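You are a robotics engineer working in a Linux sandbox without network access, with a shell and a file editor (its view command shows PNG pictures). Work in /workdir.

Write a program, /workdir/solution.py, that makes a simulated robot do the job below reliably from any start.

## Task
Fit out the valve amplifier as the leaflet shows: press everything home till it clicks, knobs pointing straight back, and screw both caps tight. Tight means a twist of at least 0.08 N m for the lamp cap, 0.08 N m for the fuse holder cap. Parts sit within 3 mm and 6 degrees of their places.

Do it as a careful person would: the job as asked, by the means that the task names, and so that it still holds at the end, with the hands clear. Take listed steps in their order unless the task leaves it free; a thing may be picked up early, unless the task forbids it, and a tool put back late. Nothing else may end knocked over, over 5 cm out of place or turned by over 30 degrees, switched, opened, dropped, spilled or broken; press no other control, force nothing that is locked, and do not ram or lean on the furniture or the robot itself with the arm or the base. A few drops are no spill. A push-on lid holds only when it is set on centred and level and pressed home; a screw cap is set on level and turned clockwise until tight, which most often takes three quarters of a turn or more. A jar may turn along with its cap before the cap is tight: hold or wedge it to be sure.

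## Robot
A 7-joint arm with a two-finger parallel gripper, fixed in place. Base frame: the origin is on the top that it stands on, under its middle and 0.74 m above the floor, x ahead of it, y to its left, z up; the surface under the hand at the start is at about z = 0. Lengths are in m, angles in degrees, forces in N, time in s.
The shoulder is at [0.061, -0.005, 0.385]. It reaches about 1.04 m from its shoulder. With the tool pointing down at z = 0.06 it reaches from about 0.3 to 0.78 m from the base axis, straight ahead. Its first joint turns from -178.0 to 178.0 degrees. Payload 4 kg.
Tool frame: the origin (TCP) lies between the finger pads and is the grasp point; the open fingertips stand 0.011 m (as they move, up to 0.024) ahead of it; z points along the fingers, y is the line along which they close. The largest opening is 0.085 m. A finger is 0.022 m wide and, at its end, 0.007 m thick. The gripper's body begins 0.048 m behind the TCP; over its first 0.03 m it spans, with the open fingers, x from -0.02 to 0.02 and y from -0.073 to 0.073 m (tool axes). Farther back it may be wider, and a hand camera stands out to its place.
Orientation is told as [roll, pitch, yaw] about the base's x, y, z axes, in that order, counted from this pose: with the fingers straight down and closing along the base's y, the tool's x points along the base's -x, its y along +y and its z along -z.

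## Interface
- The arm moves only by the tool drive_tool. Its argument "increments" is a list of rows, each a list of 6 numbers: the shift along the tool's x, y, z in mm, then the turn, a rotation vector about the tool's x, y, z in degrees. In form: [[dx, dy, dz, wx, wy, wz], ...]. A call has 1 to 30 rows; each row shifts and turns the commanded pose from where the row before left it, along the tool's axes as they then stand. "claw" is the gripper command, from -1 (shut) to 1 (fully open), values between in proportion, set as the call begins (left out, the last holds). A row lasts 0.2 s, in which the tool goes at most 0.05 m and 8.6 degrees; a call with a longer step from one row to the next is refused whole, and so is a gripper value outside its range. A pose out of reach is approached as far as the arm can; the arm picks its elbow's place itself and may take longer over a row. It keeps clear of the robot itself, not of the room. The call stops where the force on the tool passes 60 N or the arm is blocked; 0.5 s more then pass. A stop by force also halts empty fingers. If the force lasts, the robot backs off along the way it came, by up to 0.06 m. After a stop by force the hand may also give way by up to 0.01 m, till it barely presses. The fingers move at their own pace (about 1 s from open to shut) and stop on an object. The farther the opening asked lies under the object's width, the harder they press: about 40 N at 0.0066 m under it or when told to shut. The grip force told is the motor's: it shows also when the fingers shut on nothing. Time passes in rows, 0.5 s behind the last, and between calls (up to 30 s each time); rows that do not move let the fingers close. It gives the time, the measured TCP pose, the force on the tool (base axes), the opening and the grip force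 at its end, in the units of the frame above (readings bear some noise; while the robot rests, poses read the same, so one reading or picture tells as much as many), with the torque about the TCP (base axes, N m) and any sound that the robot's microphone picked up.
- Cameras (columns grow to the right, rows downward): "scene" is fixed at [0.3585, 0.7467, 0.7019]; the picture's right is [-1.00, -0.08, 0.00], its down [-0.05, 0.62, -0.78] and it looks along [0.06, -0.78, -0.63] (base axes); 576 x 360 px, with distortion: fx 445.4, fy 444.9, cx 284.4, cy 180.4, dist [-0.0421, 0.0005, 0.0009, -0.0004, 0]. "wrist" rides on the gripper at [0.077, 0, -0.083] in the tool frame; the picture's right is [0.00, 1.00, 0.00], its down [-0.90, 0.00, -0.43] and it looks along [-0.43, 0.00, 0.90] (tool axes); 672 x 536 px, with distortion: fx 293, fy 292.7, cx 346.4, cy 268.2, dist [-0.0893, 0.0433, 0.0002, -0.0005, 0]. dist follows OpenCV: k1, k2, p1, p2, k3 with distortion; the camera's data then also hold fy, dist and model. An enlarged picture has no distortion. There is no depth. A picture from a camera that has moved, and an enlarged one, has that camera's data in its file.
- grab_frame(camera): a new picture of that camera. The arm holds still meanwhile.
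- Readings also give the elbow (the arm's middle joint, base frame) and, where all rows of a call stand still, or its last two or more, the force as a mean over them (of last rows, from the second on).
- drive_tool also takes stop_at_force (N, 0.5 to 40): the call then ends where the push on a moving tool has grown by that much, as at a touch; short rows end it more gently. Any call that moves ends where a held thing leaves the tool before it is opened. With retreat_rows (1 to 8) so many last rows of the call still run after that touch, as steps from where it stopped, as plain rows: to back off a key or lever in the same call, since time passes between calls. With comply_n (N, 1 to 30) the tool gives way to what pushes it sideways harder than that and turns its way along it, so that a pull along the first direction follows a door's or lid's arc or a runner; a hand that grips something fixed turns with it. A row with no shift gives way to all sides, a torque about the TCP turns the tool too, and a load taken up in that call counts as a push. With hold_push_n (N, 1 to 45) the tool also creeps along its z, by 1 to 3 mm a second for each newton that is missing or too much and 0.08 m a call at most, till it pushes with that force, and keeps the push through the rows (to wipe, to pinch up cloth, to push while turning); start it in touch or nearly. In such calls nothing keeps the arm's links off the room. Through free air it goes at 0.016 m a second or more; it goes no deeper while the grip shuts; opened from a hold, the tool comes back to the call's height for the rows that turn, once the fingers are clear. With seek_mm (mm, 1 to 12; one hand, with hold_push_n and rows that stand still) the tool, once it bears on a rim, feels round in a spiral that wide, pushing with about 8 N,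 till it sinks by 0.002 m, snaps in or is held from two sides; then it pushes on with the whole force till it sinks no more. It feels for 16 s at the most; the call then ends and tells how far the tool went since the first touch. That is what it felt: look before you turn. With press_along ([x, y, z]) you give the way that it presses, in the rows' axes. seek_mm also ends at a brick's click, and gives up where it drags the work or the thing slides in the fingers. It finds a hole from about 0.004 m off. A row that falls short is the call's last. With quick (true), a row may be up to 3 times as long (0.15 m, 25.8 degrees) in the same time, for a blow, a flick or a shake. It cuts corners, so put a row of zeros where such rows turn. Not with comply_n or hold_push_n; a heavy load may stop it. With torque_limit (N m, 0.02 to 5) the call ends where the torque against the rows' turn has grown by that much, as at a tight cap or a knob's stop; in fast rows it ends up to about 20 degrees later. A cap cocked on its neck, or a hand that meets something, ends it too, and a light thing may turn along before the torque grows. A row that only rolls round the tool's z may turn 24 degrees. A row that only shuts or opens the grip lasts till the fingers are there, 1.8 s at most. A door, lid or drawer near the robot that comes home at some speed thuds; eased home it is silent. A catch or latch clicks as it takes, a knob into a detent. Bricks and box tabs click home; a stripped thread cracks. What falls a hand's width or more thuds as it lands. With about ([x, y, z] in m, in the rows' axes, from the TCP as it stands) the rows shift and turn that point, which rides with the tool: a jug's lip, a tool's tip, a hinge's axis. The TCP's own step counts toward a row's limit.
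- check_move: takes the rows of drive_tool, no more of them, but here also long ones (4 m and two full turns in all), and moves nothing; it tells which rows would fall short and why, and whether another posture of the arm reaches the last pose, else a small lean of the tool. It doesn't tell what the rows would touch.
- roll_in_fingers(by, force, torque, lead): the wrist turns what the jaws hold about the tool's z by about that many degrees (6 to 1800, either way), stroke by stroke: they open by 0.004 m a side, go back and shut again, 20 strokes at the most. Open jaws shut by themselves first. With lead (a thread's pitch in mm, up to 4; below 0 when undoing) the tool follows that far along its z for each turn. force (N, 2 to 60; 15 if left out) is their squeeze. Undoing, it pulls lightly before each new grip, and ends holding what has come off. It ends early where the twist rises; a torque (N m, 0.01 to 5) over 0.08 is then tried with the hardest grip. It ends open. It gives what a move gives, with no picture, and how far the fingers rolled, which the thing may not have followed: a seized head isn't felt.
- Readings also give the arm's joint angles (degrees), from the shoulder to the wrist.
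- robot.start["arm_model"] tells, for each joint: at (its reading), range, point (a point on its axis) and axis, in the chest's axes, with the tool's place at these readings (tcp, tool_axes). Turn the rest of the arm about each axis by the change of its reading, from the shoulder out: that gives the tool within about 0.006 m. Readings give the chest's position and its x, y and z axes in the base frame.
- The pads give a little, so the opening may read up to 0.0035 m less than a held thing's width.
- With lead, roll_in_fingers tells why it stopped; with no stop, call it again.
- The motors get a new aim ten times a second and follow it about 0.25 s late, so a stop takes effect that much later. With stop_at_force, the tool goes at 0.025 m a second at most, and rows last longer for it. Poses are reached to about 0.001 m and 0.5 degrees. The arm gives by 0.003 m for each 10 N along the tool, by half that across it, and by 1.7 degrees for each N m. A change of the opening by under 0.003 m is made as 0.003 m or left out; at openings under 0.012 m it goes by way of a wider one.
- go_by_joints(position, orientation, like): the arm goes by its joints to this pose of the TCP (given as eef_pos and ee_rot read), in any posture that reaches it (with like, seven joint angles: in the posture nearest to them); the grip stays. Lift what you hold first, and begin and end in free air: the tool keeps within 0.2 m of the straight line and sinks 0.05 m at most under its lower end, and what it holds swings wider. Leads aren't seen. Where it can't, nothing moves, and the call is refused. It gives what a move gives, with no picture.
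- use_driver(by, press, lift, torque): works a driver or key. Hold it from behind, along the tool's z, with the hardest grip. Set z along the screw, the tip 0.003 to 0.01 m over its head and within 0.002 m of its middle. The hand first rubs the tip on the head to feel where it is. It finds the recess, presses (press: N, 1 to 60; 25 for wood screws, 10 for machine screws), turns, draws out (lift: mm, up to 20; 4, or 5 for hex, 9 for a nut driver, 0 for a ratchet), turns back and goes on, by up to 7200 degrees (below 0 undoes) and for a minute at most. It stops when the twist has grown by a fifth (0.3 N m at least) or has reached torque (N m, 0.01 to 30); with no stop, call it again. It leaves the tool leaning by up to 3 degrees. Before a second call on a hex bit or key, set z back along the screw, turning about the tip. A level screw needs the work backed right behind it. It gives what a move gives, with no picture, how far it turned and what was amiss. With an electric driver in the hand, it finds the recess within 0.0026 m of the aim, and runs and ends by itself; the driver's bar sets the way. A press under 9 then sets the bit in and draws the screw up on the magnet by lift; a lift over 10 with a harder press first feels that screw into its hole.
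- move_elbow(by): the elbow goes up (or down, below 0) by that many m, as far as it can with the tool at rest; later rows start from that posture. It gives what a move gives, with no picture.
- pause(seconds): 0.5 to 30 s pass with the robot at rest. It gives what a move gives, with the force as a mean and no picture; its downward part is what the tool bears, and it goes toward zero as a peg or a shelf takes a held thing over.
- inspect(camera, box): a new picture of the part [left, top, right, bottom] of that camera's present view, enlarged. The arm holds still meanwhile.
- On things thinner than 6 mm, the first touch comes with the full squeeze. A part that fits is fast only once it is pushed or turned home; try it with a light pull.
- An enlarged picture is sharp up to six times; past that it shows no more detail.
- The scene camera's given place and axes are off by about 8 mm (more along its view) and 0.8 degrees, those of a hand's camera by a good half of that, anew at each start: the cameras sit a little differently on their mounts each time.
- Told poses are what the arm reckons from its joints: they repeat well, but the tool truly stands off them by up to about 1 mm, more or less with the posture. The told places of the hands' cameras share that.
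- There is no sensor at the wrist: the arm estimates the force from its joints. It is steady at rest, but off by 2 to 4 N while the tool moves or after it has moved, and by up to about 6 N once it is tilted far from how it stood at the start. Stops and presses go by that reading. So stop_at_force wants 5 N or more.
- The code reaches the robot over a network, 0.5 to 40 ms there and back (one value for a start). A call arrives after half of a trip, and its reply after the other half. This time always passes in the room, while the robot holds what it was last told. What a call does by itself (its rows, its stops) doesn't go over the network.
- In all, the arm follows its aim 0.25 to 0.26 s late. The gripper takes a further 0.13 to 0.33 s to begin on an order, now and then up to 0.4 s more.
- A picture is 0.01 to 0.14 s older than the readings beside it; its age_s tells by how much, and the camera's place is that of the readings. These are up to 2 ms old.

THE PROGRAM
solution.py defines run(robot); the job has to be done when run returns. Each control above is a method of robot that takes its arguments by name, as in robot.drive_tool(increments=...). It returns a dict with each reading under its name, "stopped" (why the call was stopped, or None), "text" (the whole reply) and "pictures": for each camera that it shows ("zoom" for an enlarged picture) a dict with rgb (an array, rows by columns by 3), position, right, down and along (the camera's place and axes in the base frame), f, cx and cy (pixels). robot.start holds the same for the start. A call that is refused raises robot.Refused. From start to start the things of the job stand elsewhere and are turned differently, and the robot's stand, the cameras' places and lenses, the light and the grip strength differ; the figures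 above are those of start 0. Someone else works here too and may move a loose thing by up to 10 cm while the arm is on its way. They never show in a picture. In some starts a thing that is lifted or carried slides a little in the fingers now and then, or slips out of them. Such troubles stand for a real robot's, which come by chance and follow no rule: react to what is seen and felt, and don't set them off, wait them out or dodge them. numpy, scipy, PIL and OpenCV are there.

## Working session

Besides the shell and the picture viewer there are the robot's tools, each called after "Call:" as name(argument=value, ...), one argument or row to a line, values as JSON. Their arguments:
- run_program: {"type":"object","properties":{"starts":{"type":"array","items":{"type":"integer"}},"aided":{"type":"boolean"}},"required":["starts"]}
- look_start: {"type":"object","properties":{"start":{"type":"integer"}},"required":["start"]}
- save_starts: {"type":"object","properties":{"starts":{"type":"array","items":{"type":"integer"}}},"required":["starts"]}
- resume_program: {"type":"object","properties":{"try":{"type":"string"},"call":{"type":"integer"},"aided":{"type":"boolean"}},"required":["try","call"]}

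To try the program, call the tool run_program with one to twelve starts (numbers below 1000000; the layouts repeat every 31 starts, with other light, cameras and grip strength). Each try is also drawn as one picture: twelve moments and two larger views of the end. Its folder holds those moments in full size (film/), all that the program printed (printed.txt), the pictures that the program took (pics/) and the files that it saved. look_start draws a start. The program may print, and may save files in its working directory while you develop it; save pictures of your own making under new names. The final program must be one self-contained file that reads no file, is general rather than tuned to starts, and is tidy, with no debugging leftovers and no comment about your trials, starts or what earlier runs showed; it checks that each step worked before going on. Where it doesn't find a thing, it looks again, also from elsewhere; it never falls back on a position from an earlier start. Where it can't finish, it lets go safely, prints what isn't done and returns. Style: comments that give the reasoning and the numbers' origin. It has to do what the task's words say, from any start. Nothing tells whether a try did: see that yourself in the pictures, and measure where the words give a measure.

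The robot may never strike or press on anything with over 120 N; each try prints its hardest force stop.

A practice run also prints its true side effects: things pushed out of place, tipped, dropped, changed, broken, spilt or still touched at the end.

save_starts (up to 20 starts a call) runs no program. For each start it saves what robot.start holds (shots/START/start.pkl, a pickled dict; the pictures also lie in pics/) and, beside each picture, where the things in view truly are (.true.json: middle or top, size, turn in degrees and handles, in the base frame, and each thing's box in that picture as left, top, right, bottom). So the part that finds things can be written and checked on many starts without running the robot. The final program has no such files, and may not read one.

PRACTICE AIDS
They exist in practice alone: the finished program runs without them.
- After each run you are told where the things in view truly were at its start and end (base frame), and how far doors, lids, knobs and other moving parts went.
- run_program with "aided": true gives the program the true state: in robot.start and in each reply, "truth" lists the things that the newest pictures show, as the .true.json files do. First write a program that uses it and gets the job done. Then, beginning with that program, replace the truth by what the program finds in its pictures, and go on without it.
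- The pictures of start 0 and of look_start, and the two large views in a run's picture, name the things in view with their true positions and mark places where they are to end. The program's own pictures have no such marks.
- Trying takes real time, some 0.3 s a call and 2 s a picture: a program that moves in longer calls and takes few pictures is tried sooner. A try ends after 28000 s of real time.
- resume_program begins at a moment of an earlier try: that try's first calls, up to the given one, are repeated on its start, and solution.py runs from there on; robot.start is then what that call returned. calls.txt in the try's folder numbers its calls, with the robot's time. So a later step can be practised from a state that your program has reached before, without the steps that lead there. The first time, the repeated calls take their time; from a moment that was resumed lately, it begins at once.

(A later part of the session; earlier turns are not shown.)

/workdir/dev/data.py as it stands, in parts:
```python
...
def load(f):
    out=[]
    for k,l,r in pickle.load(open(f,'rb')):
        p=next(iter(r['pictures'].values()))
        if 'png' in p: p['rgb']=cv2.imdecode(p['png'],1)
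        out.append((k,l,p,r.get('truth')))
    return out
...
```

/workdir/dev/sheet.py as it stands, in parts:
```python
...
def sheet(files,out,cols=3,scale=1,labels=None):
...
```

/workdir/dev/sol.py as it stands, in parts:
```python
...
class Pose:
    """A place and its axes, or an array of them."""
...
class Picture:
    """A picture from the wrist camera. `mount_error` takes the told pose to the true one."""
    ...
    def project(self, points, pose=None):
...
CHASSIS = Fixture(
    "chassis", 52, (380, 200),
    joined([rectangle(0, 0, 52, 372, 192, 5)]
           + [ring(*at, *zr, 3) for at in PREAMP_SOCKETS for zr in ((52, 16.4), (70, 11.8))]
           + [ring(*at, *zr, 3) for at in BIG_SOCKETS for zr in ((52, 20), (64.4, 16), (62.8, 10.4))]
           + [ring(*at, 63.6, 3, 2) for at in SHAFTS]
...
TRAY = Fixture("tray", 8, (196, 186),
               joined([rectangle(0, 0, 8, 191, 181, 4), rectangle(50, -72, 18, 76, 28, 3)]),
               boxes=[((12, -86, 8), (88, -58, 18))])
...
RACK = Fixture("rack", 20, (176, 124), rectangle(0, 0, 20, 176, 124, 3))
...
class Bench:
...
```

```bash
cd /workdir; cat src/40_vision.py
```

```text
# --------------------------------------------------------------------------------------
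# Finding and fitting edges
# --------------------------------------------------------------------------------------

def edge_normals(picture, points, tangents, pose=None):
    """Pixel places of edge points, and the unit normals of the edges there."""
    px = picture.project(points, pose)
    along = unit(picture.project(points + 0.1 * MM * tangents, pose) - px)
    return px, along[..., ::-1] * [1, -1]


def edge_strength(picture, px, normals):
    """How steeply the picture changes across the normals, less what it changes along the edges."""
    xx, xy, yy = np.moveaxis(sample(picture.tensor, px), -1, 0)
    nx, ny = np.moveaxis(normals, -1, 0)
    across = xx * nx * nx + 2 * xy * nx * ny + yy * ny * ny
    return np.sqrt(np.maximum(0, 3 * across - 2 * (xx + yy)))


def nearest_edges(picture, px, normals, reach):
    """For each point, the offset (pixels) to the best edge within reach, and its weight (0 to 1)."""
    offsets = np.arange(-np.ceil(reach + 1), np.ceil(reach + 1) + 0.1, 0.5)
    strength = edge_strength(picture, px[:, None] + offsets[:, None] * normals[:, None],
                             normals[:, None])
    before, here, after = strength[:, :-2], strength[:, 1:-1], strength[:, 2:]
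    worth = np.where((here > before) & (here >= after), here, 0)
    best = (np.sqrt(worth) * np.exp(-(offsets[1:-1] / reach) ** 2)).argmax(1)
    before, here, after, worth = (a[np.arange(len(px)), best] for a in (before, here, after, worth))
    fine = 0.25 * (after - before) / np.maximum(2 * here - before - after, 1e-9)
    weight = worth ** 2 / (worth ** 2 + (3 * picture.grain) ** 2)
    return offsets[1:-1][best] + np.clip(fine, -0.5, 0.5), weight


def fit_edges(pictures, state, edges, spread, reaches):
    """Fits a model's edges to pictures, by weighted least squares with ever smaller reach.

    state(x, picture) gives the model's pose and the camera's for parameters x, which start at
    0 and are expected to stay within `spread`. edges(picture, pose) gives the points and
    tangents in sight, in the model's frame. `reaches` are the distances in mm that an edge may
    be off, round by round. Returns x, the share of points that lie on an edge, and x's covariance.
    """
    spread = np.asarray(spread, float)
    x, support, curvature = np.zeros(len(spread)), 0.0, np.eye(len(spread))
    for reach in reaches:
        rows, gaps, weights, hits = [], [], [], []
        for picture in pictures:
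            pose, camera = state(x, picture)
            points, tangents = edges(picture, pose)
            px, normals = edge_normals(picture, pose.place(points), tangents @ pose.rot.T, camera)
            seen = picture.shows(px)
            if seen.sum() < 4:
                continue
            points, px, normals = points[seen], px[seen], normals[seen]
            pixel = np.median(picture.pixel_size(pose.place(points)))
            reach_px = max(reach * MM / pixel, 1.5)
            offsets, weight = nearest_edges(picture, px, normals, reach_px)
            nudged = [state(x + step, picture) for step in np.diag(spread * 1e-3)]
            slopes = [dot(picture.project(p.place(points), c) - px, normals) * 1e3 for p, c in nudged]
            # Neighbouring points share their errors, so each counts as good to 2/3 of the reach.
            rows.append(np.transpose(slopes) / (reach_px / 1.5))
            gaps.append(offsets / (reach_px / 1.5))
            weights.append(weight)
            hits.append(weight * (np.abs(offsets) < max(0.4 * MM / pixel, 1.0)))
        if not rows:
            return x, 0.0, np.diag(spread ** 2)
        rows, gaps, weights = np.vstack(rows), np.concatenate(gaps), np.concatenate(weights)
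        step = np.zeros(len(x))
        for _ in range(4):
            trusted = rows.T * (weights / (1 + (2 * (gaps - rows @ step)) ** 2))
            curvature = trusted @ rows + np.eye(len(x))
            step = np.linalg.solve(curvature, trusted @ gaps - x / spread)
        x, support = x + step * spread, float(np.concatenate(hits).mean())
    return x, support, np.linalg.inv(curvature) * np.outer(spread, spread)


class Plan:
    """A level grid over part of the bench, onto which pictures are laid as if seen from above."""

    def __init__(self, middle, half, cell):
        self.cell, self.low = cell, np.array(middle[:2]) - half
        self.count = int(round(2 * half / cell))
        steps = np.arange(self.count) * cell
        self.xy = self.low + np.stack(np.meshgrid(steps, steps), -1)

    def index(self, points):
        """Column and row (as fractions) of points."""
        return (np.asarray(points)[..., :2] - self.low) / self.cell

    def lay(self, picture, z):
        """The picture's tones on the level plane at this height, and where it shows that plane."""
        px = picture.project(np.dstack([self.xy, np.full(self.xy.shape[:2], z)]))
        blur = 0.4 * self.cell / max(picture.pixel_size(np.r_[self.xy.mean((0, 1)), z]), 1e-5)
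        tone = cv2.GaussianBlur(picture.tone, (0, 0), min(blur, 3)) if blur > 0.6 else picture.tone
        return sample(tone, px), picture.shows(px)

    def edge_field(self, pictures, z):
        """Mean edge direction of the pictures on a plane, as a vector of twice the angle (so an
        edge's sign does not count). Its length nears 1 for any clear edge, whatever the contrast."""
        total, views = 0, 0
        for picture in pictures:
            tone, seen = self.lay(picture, z)
            seen = cv2.erode(seen.astype(np.uint8), np.ones((5, 5)))
            dx, dy = (cv2.Sobel(tone, -1, *order, scale=1 / 8) for order in ((1, 0), (0, 1)))
            xx, xy, yy = dot(dx, dx), dot(dx, dy), dot(dy, dy)
            total = total + np.dstack([xx - yy, 2 * xy]) * (seen / (xx + yy + 0.25 ** 2))[..., None]
            views = views + seen
        return (total / np.maximum(views, min(len(pictures), 1.5))[..., None]).astype(np.float32)

    def match(self, field, edges, yaws):
        """For each cell, the best agreement (up to 1) of a flat pattern of edges, and its yaw."""
        points, tangents = edges
        half = int(norm(points[:, :2]).max() / self.cell) + 2
        best, best_yaw = np.full(field.shape[:2], -1, np.float32), np.zeros(field.shape[:2])
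        for yaw in yaws:
            column, row = np.round((points @ about(UP, yaw).T)[:, :2] / self.cell).astype(int).T + half
            doubled = heading(2 * (bearing(tangents) + yaw + 90)) / len(points)
            score = 0
            for channel in range(2):
                kernel = np.zeros((2 * half + 1,) * 2, np.float32)
                np.add.at(kernel, (row, column), doubled[:, channel])
                score = score + cv2.filter2D(field[..., channel], -1, kernel,
                                             borderType=cv2.BORDER_CONSTANT)
            best_yaw[score > best] = yaw
            best = np.maximum(best, score)
        return best, best_yaw

    def peaks(self, score, apart, most):
        """Rows and columns of the highest cells that are at least `apart` from higher ones."""
        size = 2 * int(apart / self.cell) + 1
        rows, columns = np.nonzero((score == cv2.dilate(score, np.ones((size, size)))) & (score > 0))
        order = np.argsort(-score[rows, columns])[:most]
        return list(zip(rows[order], columns[order]))


def moved_level(pose, x):
    """A pose shifted by x[:3] (mm) and turned about the upright by x[3]."""
    return Pose(pose.pos + x[:3] * MM, about(UP, x[3]) @ pose.rot)


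def fixture_edges(fixture, others=()):
    """The `edges` function of fit_edges for a fixture; what is in sight is worked out once."""
    in_view = {}

    def edges(picture, pose):
        if picture not in in_view:
            in_view[picture] = in_sight(fixture.solids(pose) + list(others),
                                        pose.place(fixture.edges[0]), picture.pose.pos)
        return tuple(column[in_view[picture]] for column in fixture.edges)
    return edges


def fit_fixture(pictures, fixture, pose, others=(), reaches=(3, 2, 1, 0.6), rise=0.5):
    """A fixture's pose after fitting its edges, and the share of them that was found."""
    x, support, _ = fit_edges(pictures, lambda x, picture: (moved_level(pose, x), picture.pose),
                              fixture_edges(fixture, others), [10, 10, rise, 4], reaches)
    return moved_level(pose, x), support


def search_fixture(pictures, fixture, plan, bench, others=(), rise=0.5):
    """The best-fitting pose of a fixture anywhere on the plan, and its support."""
    field = plan.edge_field(pictures, bench + fixture.top * MM)
    field = cv2.GaussianBlur(field, (0, 0), 0.8)
    low = np.abs(fixture.edges[0][:, 2] / MM - fixture.top) < 14
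    score, yaws = plan.match(field, tuple(column[low] for column in fixture.edges), np.arange(0, 360, 2))
    fits = [fit_fixture(pictures, fixture, level_pose(*plan.xy[cell], bench, yaws[cell] + flip),
                        others, (6, 4, 3, 2, 1), rise)
            for cell in plan.peaks(score, 0.02, 2) for flip in (0, 180)]
    return max(fits, key=lambda fit: fit[1], default=(None, 0))


def calibrate(pictures, chassis):
    """The camera's true place on its mount, and the chassis's pose, from pictures of the chassis
    taken with the tool turned and leaning different ways. Also gives the edges' support."""
    def mount_error(x):
        return Pose(x[4:7] * MM, turn(x[7:10]))

    x, support, _ = fit_edges(
        pictures, lambda x, picture: (moved_level(chassis, x), picture.told @ mount_error(x)),
        fixture_edges(CHASSIS), [10, 10, 3, 2, 5, 5, 5, 0.6, 0.6, 0.6],
        (12, 9, 7, 5, 4, 3, 2, 1.5, 1, 0.7, 0.5, 0.5))
    return mount_error(x), moved_level(chassis, x), support
```

```bash
cd /workdir; cat src/50_arm.py src/55_bench.py src/60_motion.py src/70_survey.py
```

```text
# --------------------------------------------------------------------------------------
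# Driving the arm
# --------------------------------------------------------------------------------------

FULLY_OPEN = 0.085
STILL = [0.0] * 6


class Arm:
    """The robot's controls in terms of poses. All poses are in the frame that the wrist camera's
    told places are in; the tool's readings stand off that by a small constant, which is added."""

    def __init__(self, robot):
        self.robot, self.reading = robot, robot.start
        self.mount_error = Pose()
        self.offset = np.zeros(3)
        self.offset = (Picture(robot.start["pictures"]["wrist"], Pose(), FULLY_OPEN).tool.pos
                       - self.tool.pos)
        self.lens = robot.start["pictures"]["wrist"]
        self.clicks = 0

    @property
    def tool(self):
        rot = Rotation.from_euler("xyz", self.reading["ee_rot"], degrees=True).as_matrix()
        return Pose(self.reading["eef_pos"] + self.offset, rot @ POINTING_DOWN)

    @property
    def joints(self):
        return np.array(self.reading["joint angles"], float)

    @property
    def width(self):
        return float(self.reading["width"])

    def call(self, control, **arguments):
        self.reading = getattr(self.robot, control)(**arguments)
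        self.clicks += any(sound in str(self.reading.get("heard")) for sound in ("snap", "click"))
        return self.reading

    def follow(self, poses, rest=0, **options):
        """Drives through the poses, one row each. Returns why it was stopped, or None.
        Rows count from the measured pose, so whatever the last move left over is made up."""
        steps = [a.inverse() @ b for a, b in zip([self.tool, *poses], poses)]
        rows = [[*map(float, step.pos / MM), *map(float, rotvec_of(step.rot))] for step in steps]
        rows += [STILL] * rest
        for first in range(0, len(rows), 30):
            stopped = self.call("drive_tool", increments=rows[first:first + 30], **options)["stopped"]
            if stopped:
                return stopped
        return None

    def glide(self, goal, step=0.03, **options):
        """Drives straight to a pose in rows of at most `step`."""
        return self.follow(list(straight_way(self.tool, goal, step)), **options)

    def settle(self, goal, within=0.35 * MM):
        """The joints stick and slip by up to 1 mm, so steer out what a move left over."""
        for _ in range(4):
            if norm((goal.pos - self.tool.pos) * [1, 1, 0.5]) < within:
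                break
            self.follow([self.tool.toward(goal, 0.8)], rest=1)

    def set_posture(self, goal, q):
        """Goes to a pose by the joints, which unlike rows also sets the elbow and the wrist."""
        angles = Rotation.from_matrix(goal.rot @ POINTING_DOWN).as_euler("xyz", degrees=True)
        try:
            return self.call("go_by_joints", position=(goal.pos - self.offset).tolist(),
                             orientation=angles.tolist(), like=q.tolist())["stopped"]
        except self.robot.Refused:  # the present posture will have to do
            return self.glide(goal)

    def open_to(self, width):
        self.follow([], rest=1, claw=float(np.clip(2 * width / FULLY_OPEN - 1, -1, 1)))

    def picture(self):
        data = self.robot.grab_frame(camera="wrist")["pictures"]["wrist"]
        return Picture(data, self.mount_error, self.width)

    def pixels(self, points, tool):
        """Where points lie in the wrist camera's picture at tool poses, distortion aside."""
        local = (tool @ CAMERA_MOUNT @ self.mount_error).inverse().place(points)
        xy = local[..., :2] / np.maximum(local[..., 2:], 1e-3)
        return xy * self.lens["f"] + [self.lens["cx"], self.lens["cy"]]

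    def close_up(self, point, radius):
        """An enlarged picture of the ball about a point."""
        camera = self.tool @ CAMERA_MOUNT
        rim = point + radius * np.vstack([camera.rot.T[:2], -camera.rot.T[:2]])
        middle = np.array([self.lens["cx"], self.lens["cy"]])
        xy = (self.pixels(rim, self.tool) - middle) / self.lens["f"]
        r2 = np.minimum(dot(xy, xy), 2)[:, None]
        px = middle + self.lens["f"] * xy * (1 + self.lens["dist"][0] * r2 + self.lens["dist"][1] * r2 ** 2)
        size = np.array(self.lens["rgb"].shape[1::-1])
        # Past six times an enlarged picture shows no more detail.
        half = size / 2 * np.clip((np.ptp(px, axis=0) / size).max(), 1 / 6, 0.9)
        middle = np.clip((px.min(0) + px.max(0)) / 2, half, size - half)
        box = np.round(np.r_[middle - half, middle + half]).astype(int).tolist()
        data = self.robot.inspect(camera="wrist", box=box)["pictures"]["zoom"]
        return Picture(data, self.mount_error, self.width)


# --------------------------------------------------------------------------------------
# What is known of the bench
# --------------------------------------------------------------------------------------

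# The robot's own foot plate and column, with room to spare: it refuses to come close to them.
ROBOT_STAND = [Box(Pose(), (-300, -170, 0), (124, 170, 104)), Rod(Pose(), 60, 0, 62, 0, 460)]


class Bench:
    def __init__(self):
        self.level = 0.0  # height of the bench top
        self.poses = {}   # of the fixtures found so far
        self.parts = []   # all known parts, but for one in the hand

    def row(self):
        """The chassis's frame, turned about if need be so that y points away from the robot."""
        chassis = self.poses[CHASSIS]
        facing = chassis.local(SHOULDER)[1] < 0
        return chassis @ Pose(rot=about(UP, 0.0 if facing else 180.0))

    def leaflet_room(self):
        """All the space in which the leaflet may stand: behind the chassis, leaning back."""
        if CHASSIS not in self.poses:
            return [Box(Pose(), (-2000, -2000, 0), (2000, 2000, 280))]
        return [Box(self.row() @ Pose([0, 0.11, 0], about(X, -26.0)), (-290, 0, 0), (290, 150, 320))]

    def solids(self, without=None):
        return ([Box(Pose([0, 0, self.level]), (-2000, -2000, -500), (2000, 2000, 0))] + ROBOT_STAND
                + [solid for fixture, pose in self.poses.items() for solid in fixture.solids(pose)]
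                + [solid for part in self.parts if part is not without
                   for solid in part.kind.solids(part.pose)])

    def place(self, fixture, xy, z):
        """An upright frame at a place on a fixture, given in mm."""
        return self.poses[fixture] @ Pose(np.array([*xy, z]) * MM)


# --------------------------------------------------------------------------------------
# Getting about, and looking
# --------------------------------------------------------------------------------------

TRAVEL_GAP = 14 * MM  # fast rows cut corners by some millimetres


def stacked(poses):
    return Pose(np.concatenate([p.pos.reshape(-1, 3) for p in poses]),
                np.concatenate([p.rot.reshape(-1, 3, 3) for p in poses]))


def straight_way(start, goal, step=0.01):
    rows = max(norm(goal.pos - start.pos) / step, norm(rotvec_of(start.rot.T @ goal.rot)) / 7, 1)
    return start.toward(goal, np.linspace(0, 1, int(np.ceil(rows)) + 1)[1:])


def joint_way(q_start, q_goal):
    """Tool poses, a row apart, that all joints turning evenly would give."""
    fine = tool_pose(np.linspace(q_start, q_goal, 61))
    turned = norm(rotvec_of(np.swapaxes(fine.rot[:-1], 1, 2) @ fine.rot[1:]))
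    rows = 60 * max(norm(np.diff(fine.pos, axis=0)).max() / 0.042, turned.max() / 7.5)
    return tool_pose(np.linspace(q_start, q_goal, int(rows) + 2)[1:])


class Mover:
    """Moves the hand, and what it holds, through free air."""

    def __init__(self, arm, bench):
        self.arm, self.bench = arm, bench
        self.load = None  # the part in the hand; its pose is in the tool's frame

    def balls(self):
        hand = hand_balls(round(self.arm.width, 3))
        if self.load is None:
            return hand
        load = self.load.kind.balls.copy()
        load[..., :3] = self.load.pose.place(load[..., :3])
        return np.concatenate([hand, load])

    def gaps(self, poses, enough=2 * TRAVEL_GAP):
        return clearance(self.bench.solids() + self.bench.leaflet_room(), poses, self.balls(), enough)

    def travel(self, goal, q_goal=None):
        """Goes to a pose over the lowest way that is clear: up, across and down."""
        arm = self.arm
        if q_goal is None:
            q_goal, _ = posture(goal, arm.joints)
        start_gap, goal_gap = self.gaps(stacked([arm.tool, goal]))
        for height in np.arange(min(arm.tool.pos[2], goal.pos[2]), 0.62, 0.03):
            lifted, above = (p.shifted(UP * max(0, height - p.pos[2])) for p in (arm.tool, goal))
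            q_lifted, q_above = posture(lifted, arm.joints)[0], posture(above, q_goal)[0]
            up, across, down = (straight_way(arm.tool, lifted, 0.03), joint_way(q_lifted, q_above),
                                straight_way(above, goal, 0.03))
            if (self.gaps(across).min() >= TRAVEL_GAP
                    and self.gaps(up).min() > min(start_gap, TRAVEL_GAP) - 2 * MM
                    and self.gaps(down).min() > min(goal_gap, TRAVEL_GAP) - 2 * MM):
                break
        else:
            raise Trouble("no clear way")
        stopped = arm.follow([*up, *across[:-1], above])
        # Under rows the elbow and the wrist drift; go_by_joints puts them back.
        if np.abs(arm.joints - q_above).max() > 20 or norm(arm.tool.pos - above.pos) > 5 * MM:
            swing = joint_way(arm.joints, q_above)
            sink = max(0, TRAVEL_GAP - self.gaps(swing).min())
            if sink > 0:
                arm.glide(arm.tool.shifted(UP * (sink + 0.02)))
                above = above.shifted(UP * (sink + 0.02))
            stopped = arm.set_posture(above, posture(above, q_goal)[0])
        if not stopped and norm(above.pos - goal.pos) > 1e-6:
            stopped = arm.glide(goal)
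        if stopped or norm(arm.tool.pos - goal.pos) > 8 * MM:
            raise Trouble(f"the arm did not arrive: {stopped or 'it fell short'}")

    def look(self, point, distance, directions, spins=range(0, 360, 15), dips=(-24, -14, -4)):
        """Brings the camera to the handiest of the given directions from a point, aimed at it.
        `spins` turn the camera about its line of sight. `dips` put the point that many degrees
        below the picture's middle; the fingers begin at +12."""
        directions = unit(np.reshape(directions, (-1, 3)))
        which, spin, dip = grid(range(len(directions)), spins, dips)
        away = directions[which.astype(int)]
        camera = Pose(point + distance * away, frame_along(away) @ about(UP, spin)
                      @ POINTING_DOWN @ about(UP, 90.0) @ about(X, dip))
        tools = camera @ CAMERA_MOUNT.inverse()
        q, cost = posture(tools, self.arm.joints)
        cost = cost + np.where(self.gaps(tools) < TRAVEL_GAP + 2 * MM, np.inf, 0)
        best = cost.argmin()
        if not np.isfinite(cost[best]):
            raise Trouble("no place to look from")
        self.travel(tools[best], q[best])
        self.arm.call("pause", seconds=0.5)  # a picture is older than its readings


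def slanted(slant, bearings):
    """Unit vectors that lean from the upright toward these bearings."""
    slant = np.radians(slant)
    return np.sin(slant) * heading(np.asarray(bearings, float)) + np.cos(slant) * UP


# --------------------------------------------------------------------------------------
# Surveying the bench
# --------------------------------------------------------------------------------------

class Surveyor:
    def __init__(self, mover):
        self.mover, self.arm, self.bench = mover, mover.arm, mover.bench

    def find_chassis(self):
        """Finds the chassis from high up, then calibrates the camera's mount on it."""
        for side in (15, 55, -25, 95, -65):
            middle = SHOULDER * [1, 1, 0] + 0.3 * heading(side)
            self.mover.look(middle, 0.62, slanted(5, side), dips=[-12])
            pose, support = search_fixture([self.arm.picture()], CHASSIS, Plan(middle, 0.45, 3 * MM),
                                           self.bench.level, rise=5)
            if support > 0.45:
                self.bench.poses[CHASSIS] = pose
                if self.calibrate():
                    return
                del self.bench.poses[CHASSIS]
        raise Trouble("the chassis was not found")

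    def calibrate(self):
        """Rolling the tool shows the camera's offset across it, leaning shows the offset along it."""
        row, pictures = self.bench.row(), []
        for along, slant, side, roll in ((-60, 30, 180, -100), (0, 10, 0, -100), (60, 30, 0, 0),
                                         (0, 22, -90, 0), (-60, 30, 180, 100), (60, 25, 0, 100)):
            point = row.place(np.array([along, -15, CHASSIS.top]) * MM)
            spins = bearing(point - SHOULDER) + 180 + roll + np.array([0, -20, 20, -40, 40])
            with contextlib.suppress(Trouble):
                self.mover.look(point, 0.28, slanted(slant, row.yaw + side + np.array([0, -30, 30, -60, 60])), spins)
                pictures.append(self.arm.picture())
        if len(pictures) < 4:
            return False
        self.arm.mount_error, pose, support = calibrate(pictures, self.bench.poses[CHASSIS])
        self.bench.poses[CHASSIS], self.bench.level = pose, pose.pos[2]
        for picture in pictures:
            picture.pose = picture.told @ self.arm.mount_error
        self.pictures = pictures
        return support > 0.5

    def views(self, point, radius, distance, slant, bearings):
        """A wide picture and a close-up of the ball about a point, from each of the bearings."""
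        wide, close = [], []
        for side in bearings:
            try:
                self.mover.look(point, distance, slanted(slant, side + np.array([0, -20, 20])))
            except Trouble:
                continue
            wide.append(self.arm.picture())
            close.append(self.arm.close_up(point, radius))
        return wide, close
```

```bash
cd /workdir; cat dev/tools.py dev/exp.py dev/e5.py dev/data.py dev/sheet.py dev/prof.py; ls runs view | head -100; df -h /workdir | tail -1
```

```text
# ---------------- development helpers ----------------
import pickle, time, sys
class Spy:
    """Wraps the robot: logs calls and keeps pictures."""
    def __init__(s, robot, verbose=True):
        s.r=robot; s.start=robot.start; s.Refused=robot.Refused; s.pics=[]; s.verbose=verbose; s.n=0; s.f=open('log.txt','w'); s.last=robot.start; s.tag=''
    def note(s,*a):
        print(*a,file=s.f,flush=True)
    def __getattr__(s,name):
        def call(**k):
            s.n+=1
            try: r=getattr(s.r,name)(**k)
            except s.Refused as e:
                s.note(s.n,name,'REFUSED',e); raise
            if 'eef_pos' in r:
                s.last=r
                skip=('time','eef_pos','ee_rot','ft_force','ft_torque','width','gripper_force','joint angles','elbow','chest position','chest axes','truth','joints allow a turn')
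                extra=[l for l in r['text'].split('\n') if l and not l.startswith(skip)]
                kk={a:(b if a!='increments' else len(b)) for a,b in k.items() if a not in('like','position','orientation')}
                kk={a:(round(b,2) if isinstance(b,float) else b) for a,b in kk.items()}
                s.note(s.n,name,kk,'t',r['time'],r['eef_pos'],r['ee_rot'],'F',r['ft_force'],'T',r['ft_torque'],'w',r['width'],r['gripper_force'],'q',[round(x) for x in r['joint angles']],' | '.join(extra)[:600])
            if name in('grab_frame','inspect'):
                for key,p in r['pictures'].items():
                    d=dict(p); d['png']=cv2.imencode('.png',np.asarray(d.pop('rgb')))[1]
                    s.pics.append((s.tag,key,s.last['width'],d,r.get('truth')))
                s.note(s.n,name,'pic',len(s.pics)-1,s.tag)
            return r
        return call
    def dump(s): pickle.dump(s.pics,open('pics.pkl','wb'))
def pp(P): return (P.pos*1e3).round(1), rotvec_of(P.rot).round(1)
def restore(robot,path):
    robot=Spy(robot); st=pickle.load(open(path,'rb'))
    arm=Arm.__new__(Arm); arm.robot=robot; arm.reading=robot.start; arm.offset=st['offset']; arm.mount_error=Pose(*st['err']); arm.lens=st['lens']; arm.clicks=0
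    bench=Bench()
    for f in (CHASSIS,TRAY,RACK):
        p=Pose(*st['poses'][f.name]); bench.poses[f]=Pose(np.r_[p.pos[:2],0],p.rot)
    return robot,arm,bench,Mover(arm,bench)
def homes(bench):
    P={}
    for i,(xy,yaw) in enumerate(zip([(-68,18),(-6,18),(56,18),(-56,-25),(6,-25),(68,-25)],[20,-35,50,-10,30,-55])):
        P['k%d'%i]=Part(KNOB,bench.place(TRAY,xy,8)@Pose(rot=about(UP,90.+yaw)))
    P['fuse']=Part(FUSE,bench.place(TRAY,FUSE_HOLE,8)); P['bulb']=Part(BULB,bench.place(TRAY,BULB_HOLE,8))
    P['lcap']=Part(LAMP_CAP,bench.place(TRAY,(-70,-70),8)); P['fcap']=Part(FUSE_CAP,bench.place(TRAY,(-22,-70),8))
    P['shield']=Part(SHIELD,bench.place(TRAY,(65,68),8))
    for i,xy in enumerate(SMALL_HOLES): P['p%d'%i]=Part(PREAMP,bench.place(RACK,xy,13))
    for i,xy in enumerate(LARGE_HOLES): P['b%d'%i]=Part([POWER,POWER,RECTIFIER][i],bench.place(RACK,xy,9))
    bench.parts=list(P.values()); return P
def simple_plan(mover,part,goal,h,dia,keyed=False,alphas=(0,8,-8,15,-15,22,-22,30,-30)):
    bench=mover.bench; w=dia*MM
    al,s1,s2=grid(alphas,np.arange(0,360,15),[0] if keyed else np.arange(0,360,15))
    if keyed: s2=s1
    def tool(P,al,s): return P@Pose([0,0,h*MM],about(UP,s)@POINTING_DOWN@about(Y,al))@Pose([0,0,-tip_reach(w)])
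    A,B=tool(part.pose,al,s1),tool(goal,al,s2)
    sol=bench.solids(part); balls=hand_balls(round(w+0.012,3))
    def ev(P,s):
        u,inv=np.unique(np.c_[al,s],axis=0,return_inverse=True); T=tool(P,u[:,0],u[:,1])
        g=clearance(sol,T,balls); return (posture(T)[1]+np.where(g<1*MM,np.inf,0)+np.maximum(0,5-g/MM)*.3)[inv.ravel()]
    c=ev(part.pose,s1)+ev(goal,s2)+np.abs(al)/8
    i=c.argmin(); print('plan',part.kind.name,'alpha',al[i],s1[i],s2[i],'cost',c[i].round(2)); assert np.isfinite(c[i])
    return A[i],B[i]
def pick(mover,part,A,dia,lift=0.04):
    arm=mover.arm; arm.open_to((dia+14)*MM)
    mover.travel(A.shifted(UP*0.06)); arm.glide(A.shifted(UP*0.025)); arm.settle(A.shifted(UP*0.025)); arm.glide(arm.tool.shifted(-UP*0.025),step=0.01); arm.settle(A)
    arm.open_to(0); mover.bench.parts.remove(part); mover.load=Part(part.kind,arm.tool.inverse()@part.pose)
    arm.glide(arm.tool.shifted(UP*lift),step=0.01)
def foot(mover,goal,tag):
    p=mover.arm.tool@mover.load.pose; d=(p.pos-goal.pos)*1e3
    s='%s foot dx %.1f dy %.1f z %.1f F %s w %.1f'%(tag,d[0],d[1],p.pos[2]*1e3,mover.arm.reading['ft_force'],mover.arm.width*1e3); print(s); mover.arm.robot.note(s)
def held_pic(mover):
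    p=mover.arm.tool@mover.load.pose; mover.arm.close_up(p.place([0,0,0.01]),0.035)
def release(mover,dia,part):
    arm=mover.arm; part.pose=arm.tool@mover.load.pose; arm.open_to((dia+12)*MM); mover.load=None; mover.bench.parts.append(part)
    arm.glide(arm.tool.shifted(UP*0.06),step=0.015)
def tool_at(P,h,w,al,s): return P@Pose([0,0,h*MM],about(UP,s)@POINTING_DOWN@about(Y,al))@Pose([0,0,-tip_reach(w)])
def press_top(mover,P,forces=(10,20,30,40,45)):
    arm=mover.arm; arm.open_to(0)
    al,s=grid((0,8,-8,15,-15,22,-22,30,-30),np.arange(0,360,15)); T=tool_at(P,0,0,al,s); c=posture(T)[1]+np.abs(al)/4; T=T[c.argmin()]
    mover.travel(T.shifted(UP*.03)); arm.glide(T.shifted(UP*.005),step=.01); arm.settle(T.shifted(UP*.005))
    arm.glide(arm.tool.shifted(-UP*.015),step=.004,stop_at_force=6)
    along=(arm.tool.rot.T@-UP).tolist()
    for f in forces:
        c=arm.clicks; arm.follow([],rest=6,hold_push_n=f,press_along=along)
        print('top push',f,((arm.tool.place([0,0,tip_reach(0)])-P.pos)*1e3).round(1),arm.reading['ft_force'],arm.reading.get('heard'))
        if arm.clicks>c: break
    arm.glide(arm.tool.shifted(UP*.04),step=.01)
def truth_of(robot,name):
    return [(t['centre'],t['yaw'],t['tilt']) for t in robot.last.get('truth',[]) if t['name']==name]
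def run(robot):
    robot=Spy(robot); arm=Arm(robot); bench=Bench(); mover=Mover(arm,bench); sv=Surveyor(mover)
    try:
        robot.tag='chassis'; sv.find_chassis()
        row=bench.row()
        for fx,x,y in ((RACK,-0.312,-0.02),(TRAY,0.325,0.02)):
            robot.tag=fx.name
            p=row.place([x,y,0.015])
            wide,close=sv.views(p,0.125,0.31,19,row.yaw+np.array([45,135,225,315]))
            pose,sup=search_fixture(wide,fx,Plan(p,0.25,0.002),bench.level,rise=0.05)
            pose,sup2=fit_fixture(close,fx,pose,rise=0.05)
            print(fx.name,round(sup,2),round(sup2,2),len(wide),end='; ')
            bench.poses[fx]=pose
        pickle.dump(dict(offset=arm.offset,err=(arm.mount_error.pos,arm.mount_error.rot),poses={f.name:(p.pos,p.rot) for f,p in bench.poses.items()},lens=arm.lens),open('state.pkl','wb'))
        T={tuple(t['centre']):t for l in robot.pics for t in l[4]}
        lying=[]
        bench.parts=[Part(RECTIFIER,bench.place(RACK,xy,9)) for xy in LARGE_HOLES+SMALL_HOLES]+[Part(SHIELD,bench.place(TRAY,(x,68),8)) for x in(-65,0,65)]
        for t in T.values():
            if t['tilt']>20 and all(norm(np.subtract(t['centre'],u['centre']))>0.01 for u in lying): lying.append(t)
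        if len(lying)<6: lying.append(dict(name='block',centre=bench.place(TRAY,(60,-72),20).pos.round(3).tolist()))
        pickle.dump(lying,open('lying.pkl','wb'))
        for i,t in enumerate(sorted(lying,key=lambda t:t['centre'][1])):
            robot.tag='part %s %s'%(t['name'],t['centre'])
            sv.views(np.array(t['centre']),0.05,0.2,24,row.yaw+np.array([30,150,270]))
    finally:
        robot.dump()
from sol import *
import pickle,glob,time
from sheet import sheet
def load(f):
    out=[]
    for k,l,r in pickle.load(open(f,'rb')):
        p=next(iter(r['pictures'].values()))
        if 'png' in p: p['rgb']=cv2.imdecode(p['png'],1)
        out.append((k,l,p,r.get('truth')))
    return out
def show(P,pts,im=None,col=(0,0,255)):
    im=P.rgb[...,::-1].copy() if im is None else im
    for u,v in P.project(pts): cv2.circle(im,(int(u*16),int(v*16)),10,col,-1,cv2.LINE_AA,4)
    return im
import cv2,numpy as np,sys
def sheet(files,out,cols=3,scale=1,labels=None):
    ims=[cv2.imread(f) if isinstance(f,str) else f for f in files]
    ims=[cv2.resize(i,None,fx=scale,fy=scale,interpolation=cv2.INTER_AREA if scale<1 else cv2.INTER_CUBIC) for i in ims]
    h=max(i.shape[0] for i in ims);w=max(i.shape[1] for i in ims)
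    rows=(len(ims)+cols-1)//cols
    S=np.zeros((rows*h,cols*w,3),np.uint8)
    for k,i in enumerate(ims):
        i=i.copy()
        if i.ndim==2: i=cv2.cvtColor(i,cv2.COLOR_GRAY2BGR)
        if labels: cv2.putText(i,str(labels[k]),(3,14),0,0.5,(0,255,255),1)
        S[k//cols*h:k//cols*h+i.shape[0],k%cols*w:k%cols*w+i.shape[1]]=i
    cv2.imwrite(out,S)
if __name__=='__main__':
    a=sys.argv
    sheet(a[4:],a[1],int(a[2]),float(a[3]),[f.split('/')[-1][:-4] for f in a[4:]])
from views29 import *
from scipy.ndimage import map_coordinates as mc
from scipy.optimize import minimize
from sheet import sheet
def prep(c):
    if not hasattr(c,'g'):
        f=cv2.GaussianBlur(np.sqrt(c.im.astype(np.float32)),(0,0),0.7)
        gx=cv2.Sobel(f,-1,1,0)/8;gy=cv2.Sobel(f,-1,0,1)/8
        c.g=np.dstack([(gx*gx).sum(2),(gx*gy).sum(2),(gy*gy).sum(2)])
    return c.g
def score(cs,x,y,r,z,n=48):
    a=np.arange(n)*2*np.pi/n;S=0
    X=np.stack(np.broadcast_arrays(x+r[...,None]*np.cos(a),y+r[...,None]*np.sin(a),z[...,None]+0*a),-1)
    T=np.c_[-np.sin(a),np.cos(a),0*a]
    for c in cs:
        p=c.px(X);t=c.px(X+T*1e-5)-p;t/=np.linalg.norm(t,axis=-1,keepdims=True)+1e-12
        m=p.reshape(-1,n,2).astype(np.float32);g=cv2.remap(prep(c),m[...,0],m[...,1],cv2.INTER_LINEAR).reshape(p.shape[:-1]+(3,))
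        e=g[...,0]*t[...,1]**2-2*g[...,1]*t[...,0]*t[...,1]+g[...,2]*t[...,0]**2
        e=np.maximum(0,3*e-2*(g[...,0]+g[...,2]));S=S+np.log1p(np.sqrt(e)/0.15).mean(-1)
    return S/len(cs)
def seeing(cams,P,m=30,dmax=0.36):
    out=[]
    for c in cams:
        u,v=c.px(np.array(P));d=(np.array(P)-c.p)@c.R[:,2]
        if m<u<672-m and m<v<536-m and 0<d<dmax: out.append(c)
    return out
def profile(cams,name,x,y,z0,z1,rm,res=0.0002):
    cs=seeing(cams,[x,y,(z0+z1)/2])
    r,z=np.meshgrid(np.arange(0.001,rm,res),np.arange(z1,z0,-res))
    for it in range(2):
        S=score(cs,x,y,r,z);k=np.argsort(-S.ravel())[:60]
        x,y=minimize(lambda q:-score(cs,q[0]/1e3,q[1]/1e3,r.ravel()[k],z.ravel()[k]).mean(),[x*1e3,y*1e3],method='Nelder-Mead',options=dict(xatol=.01,initial_simplex=np.array([[0,0],[.5,0],[0,.5]])+[x*1e3,y*1e3])).x/1e3
    S=score(cs,x,y,r,z).astype(np.float32);pk=(S==cv2.dilate(S,np.ones((9,5))))&(S>0.45*S.max())
    o=np.argsort(-S[pk])[:9]
    print(name,len(cs),'at %.1f %.1f'%(x*1e3,y*1e3),' '.join('(r%.1f z%.1f %.1f)'%(a*1e3,b*1e3,c) for a,b,c in zip(r[pk][o],z[pk][o],S[pk][o])))
    im=cv2.applyColorMap(cv2.resize((S/S.max()*255).astype(np.uint8),None,fx=2,fy=2),cv2.COLORMAP_INFERNO)
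    return grid(im,(0.001,rm),(z0,z1),res/2,0.005)
if __name__=='__main__':
    Z=[c for v in V for c in v[1:]]
    ch=lambda x,y:(0.2803+y/1e3,0.2106-x/1e3)
    L=[('pre',*ch(-95,-2),.048,.08,.02),('pow',*ch(25,-2),.048,.08,.023),('rect',*ch(150,-2),.048,.08,.023),('shaft',*ch(-67,-68),.048,.08,.01),('shaft',*ch(65,-68),.048,.08,.01),('lamp',*ch(115,-68),.048,.085,.015),('fuse',*ch(162,-68),.048,.09,.015),('can',*ch(-60,68),.048,.11,.02),
     ('knob',.298,-.1085,.005,.035,.014),('knob',.255,-.1205,.005,.035,.014),('lampcap',.21,-.0445,.005,.045,.015),('fusecap',.21,-.0925,.005,.04,.015),('fuse',.208,-.1445,.005,.045,.008),('bulb',.208,-.180,.005,.045,.009),('shield',.348,-.1795,.005,.075,.018),
     ('pre',.238,.5225,.01,.075,.014),('pow',.3,.5225,.01,.095,.02),('rect',.3,.4625,.01,.105,.02)]
    sheet([profile(Z,*l) for l in L[:14]],'../view/a.png',7,1,[l[0] for l in L[:14]])
    sheet([profile(Z,*l) for l in L[14:]],'../view/b.png',7,1,[l[0] for l in L[14:]])
runs:
003_start28
004_start28
005_start29
006_start17
006_start26
006_start5
007_start29
008_start17
008_start29
009_start29
010_start29
011_start29
012_start29
013_start29
014_start29
015_start0
015_start10
015_start13
015_start16
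015_start17
015_start19
015_start22
015_start25
015_start26
015_start28
015_start5
015_start9
016_start22
016_start26
016_start5
016_start9

view:
a.png
b.png
c.png
scenes0.png
scenes1.png
scenes2.png
/dev/vda        252G  2.5G   79G   4% /
```

View /workdir/start0/pics/000_scene.png

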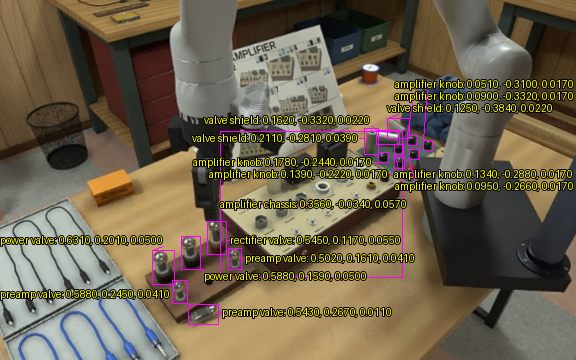

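```bash
cd /workdir/dev; cat > sv.py <<'EOF'
from sol import *
import pickle,glob,time,os
from sheet import sheet
RUNS={0:'015',10:'015',13:'015',16:'015',17:'015',19:'015',25:'015',28:'015',5:'016',9:'016',22:'016',26:'016'}
def loadrun(s,d=None):
    d=d or '../runs/%s_start%d/'%(RUNS[s],s)
    st=pickle.load(open(d+'state.pkl','rb')); err=Pose(*st['err'])
    bench=Bench()
    for f in (CHASSIS,TRAY,RACK): bench.poses[f]=Pose(*st['poses'][f.name])
    bench.level=bench.poses[CHASSIS].pos[2]
    raw=pickle.load(open(d+'pics.pkl','rb'))
    def pic(i):
        tag,key,w,p,tr=raw[i]; p=dict(p); p['rgb']=cv2.imdecode(p['png'],1)
        P=Picture(p,err,w); P.tag=tag; P.key=key; P.truth=tr; return P
    return bench,raw,pic
def bgr(P): return P.rgb[...,::-1].copy()
def dots(im,P,pts,col=(0,0,255),r=10):
    for u,v in P.project(pts): cv2.circle(im,(int(u*16),int(v*16)),r,col,-1,cv2.LINE_AA,4)
    return im
EOF
python3 -c "
from sv import *
for s in RUNS:
    b,raw,pic=loadrun(s); print(s,len(raw),round(b.level*1e3,2),[ (i,r[0][:22]) for i,r in enumerate(raw) if i==0 or raw[i-1][0]!=r[0]])
b,raw,pic=loadrun(13)
ids=[i for i,r in enumerate(raw) if r[0] in('rack','tray')]
sheet([bgr(pic(i)) for i in ids[:4]+ids[8:12]],'../view/a.png',4,0.72)
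"
```

```text
0 41 2.08 [(0, 'chassis'), (7, 'rack'), (15, 'tray'), (23, 'part valve shield [0.1'), (29, 'part valve shield [0.1'), (35, 'part preamp valve [0.5')]
10 29 -0.06 [(0, 'chassis'), (7, 'rack'), (15, 'tray'), (23, 'part valve shield [0.1')]
13 41 -0.73 [(0, 'chassis'), (7, 'rack'), (15, 'tray'), (23, 'part valve shield [0.3'), (29, 'part valve shield [0.3'), (35, 'part preamp valve [0.2')]
16 35 -0.72 [(0, 'chassis'), (7, 'rack'), (15, 'tray'), (23, 'part valve shield [0.3'), (29, 'part preamp valve [0.2')]
17 53 0.1 [(0, 'chassis'), (7, 'rack'), (15, 'tray'), (23, 'part valve shield [0.1'), (29, 'part valve shield [0.1'), (35, 'part valve shield [0.2'), (41, 'part preamp valve [0.4'), (47, 'part preamp valve [0.5')]
19 33 -1.31 [(0, 'chassis'), (7, 'rack'), (15, 'tray'), (23, 'part valve shield [0.2'), (27, 'part preamp valve [0.5')]
25 53 0.36 [(0, 'chassis'), (7, 'rack'), (15, 'tray'), (23, 'part valve shield [0.1'), (29, 'part pilot bulb [0.147'), (35, 'part valve shield [0.2'), (41, 'part valve shield [0.2'), (47, 'part preamp valve [0.5')]
28 35 2.06 [(0, 'chassis'), (7, 'rack'), (15, 'tray'), (23, 'part valve shield [0.3'), (29, 'part preamp valve [0.2')]
5 41 -0.84 [(0, 'chassis'), (7, 'rack'), (15, 'tray'), (23, 'part block [0.199, -0.'), (29, 'part valve shield [0.3'), (35, 'part preamp valve [0.2')]
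9 47 0.46 [(0, 'chassis'), (7, 'rack'), (15, 'tray'), (23, 'part valve shield [0.3'), (29, 'part block [0.209, -0.'), (35, 'part rectifier valve ['), (41, 'part preamp valve [0.1')]
22 45 0.49 [(0, 'chassis'), (7, 'rack'), (15, 'tray'), (23, 'part block [0.209, -0.'), (29, 'part valve shield [0.5'), (33, 'part valve shield [0.3'), (39, 'part preamp valve [0.1')]
26 59 0.17 [(0, 'chassis'), (7, 'rack'), (15, 'tray'), (23, 'part valve shield [0.3'), (29, 'part valve shield [0.3'), (35, 'part preamp valve [0.1'), (41, 'part rectifier valve ['), (47, 'part preamp valve [0.1'), (53, 'part power valve [0.30')]
```

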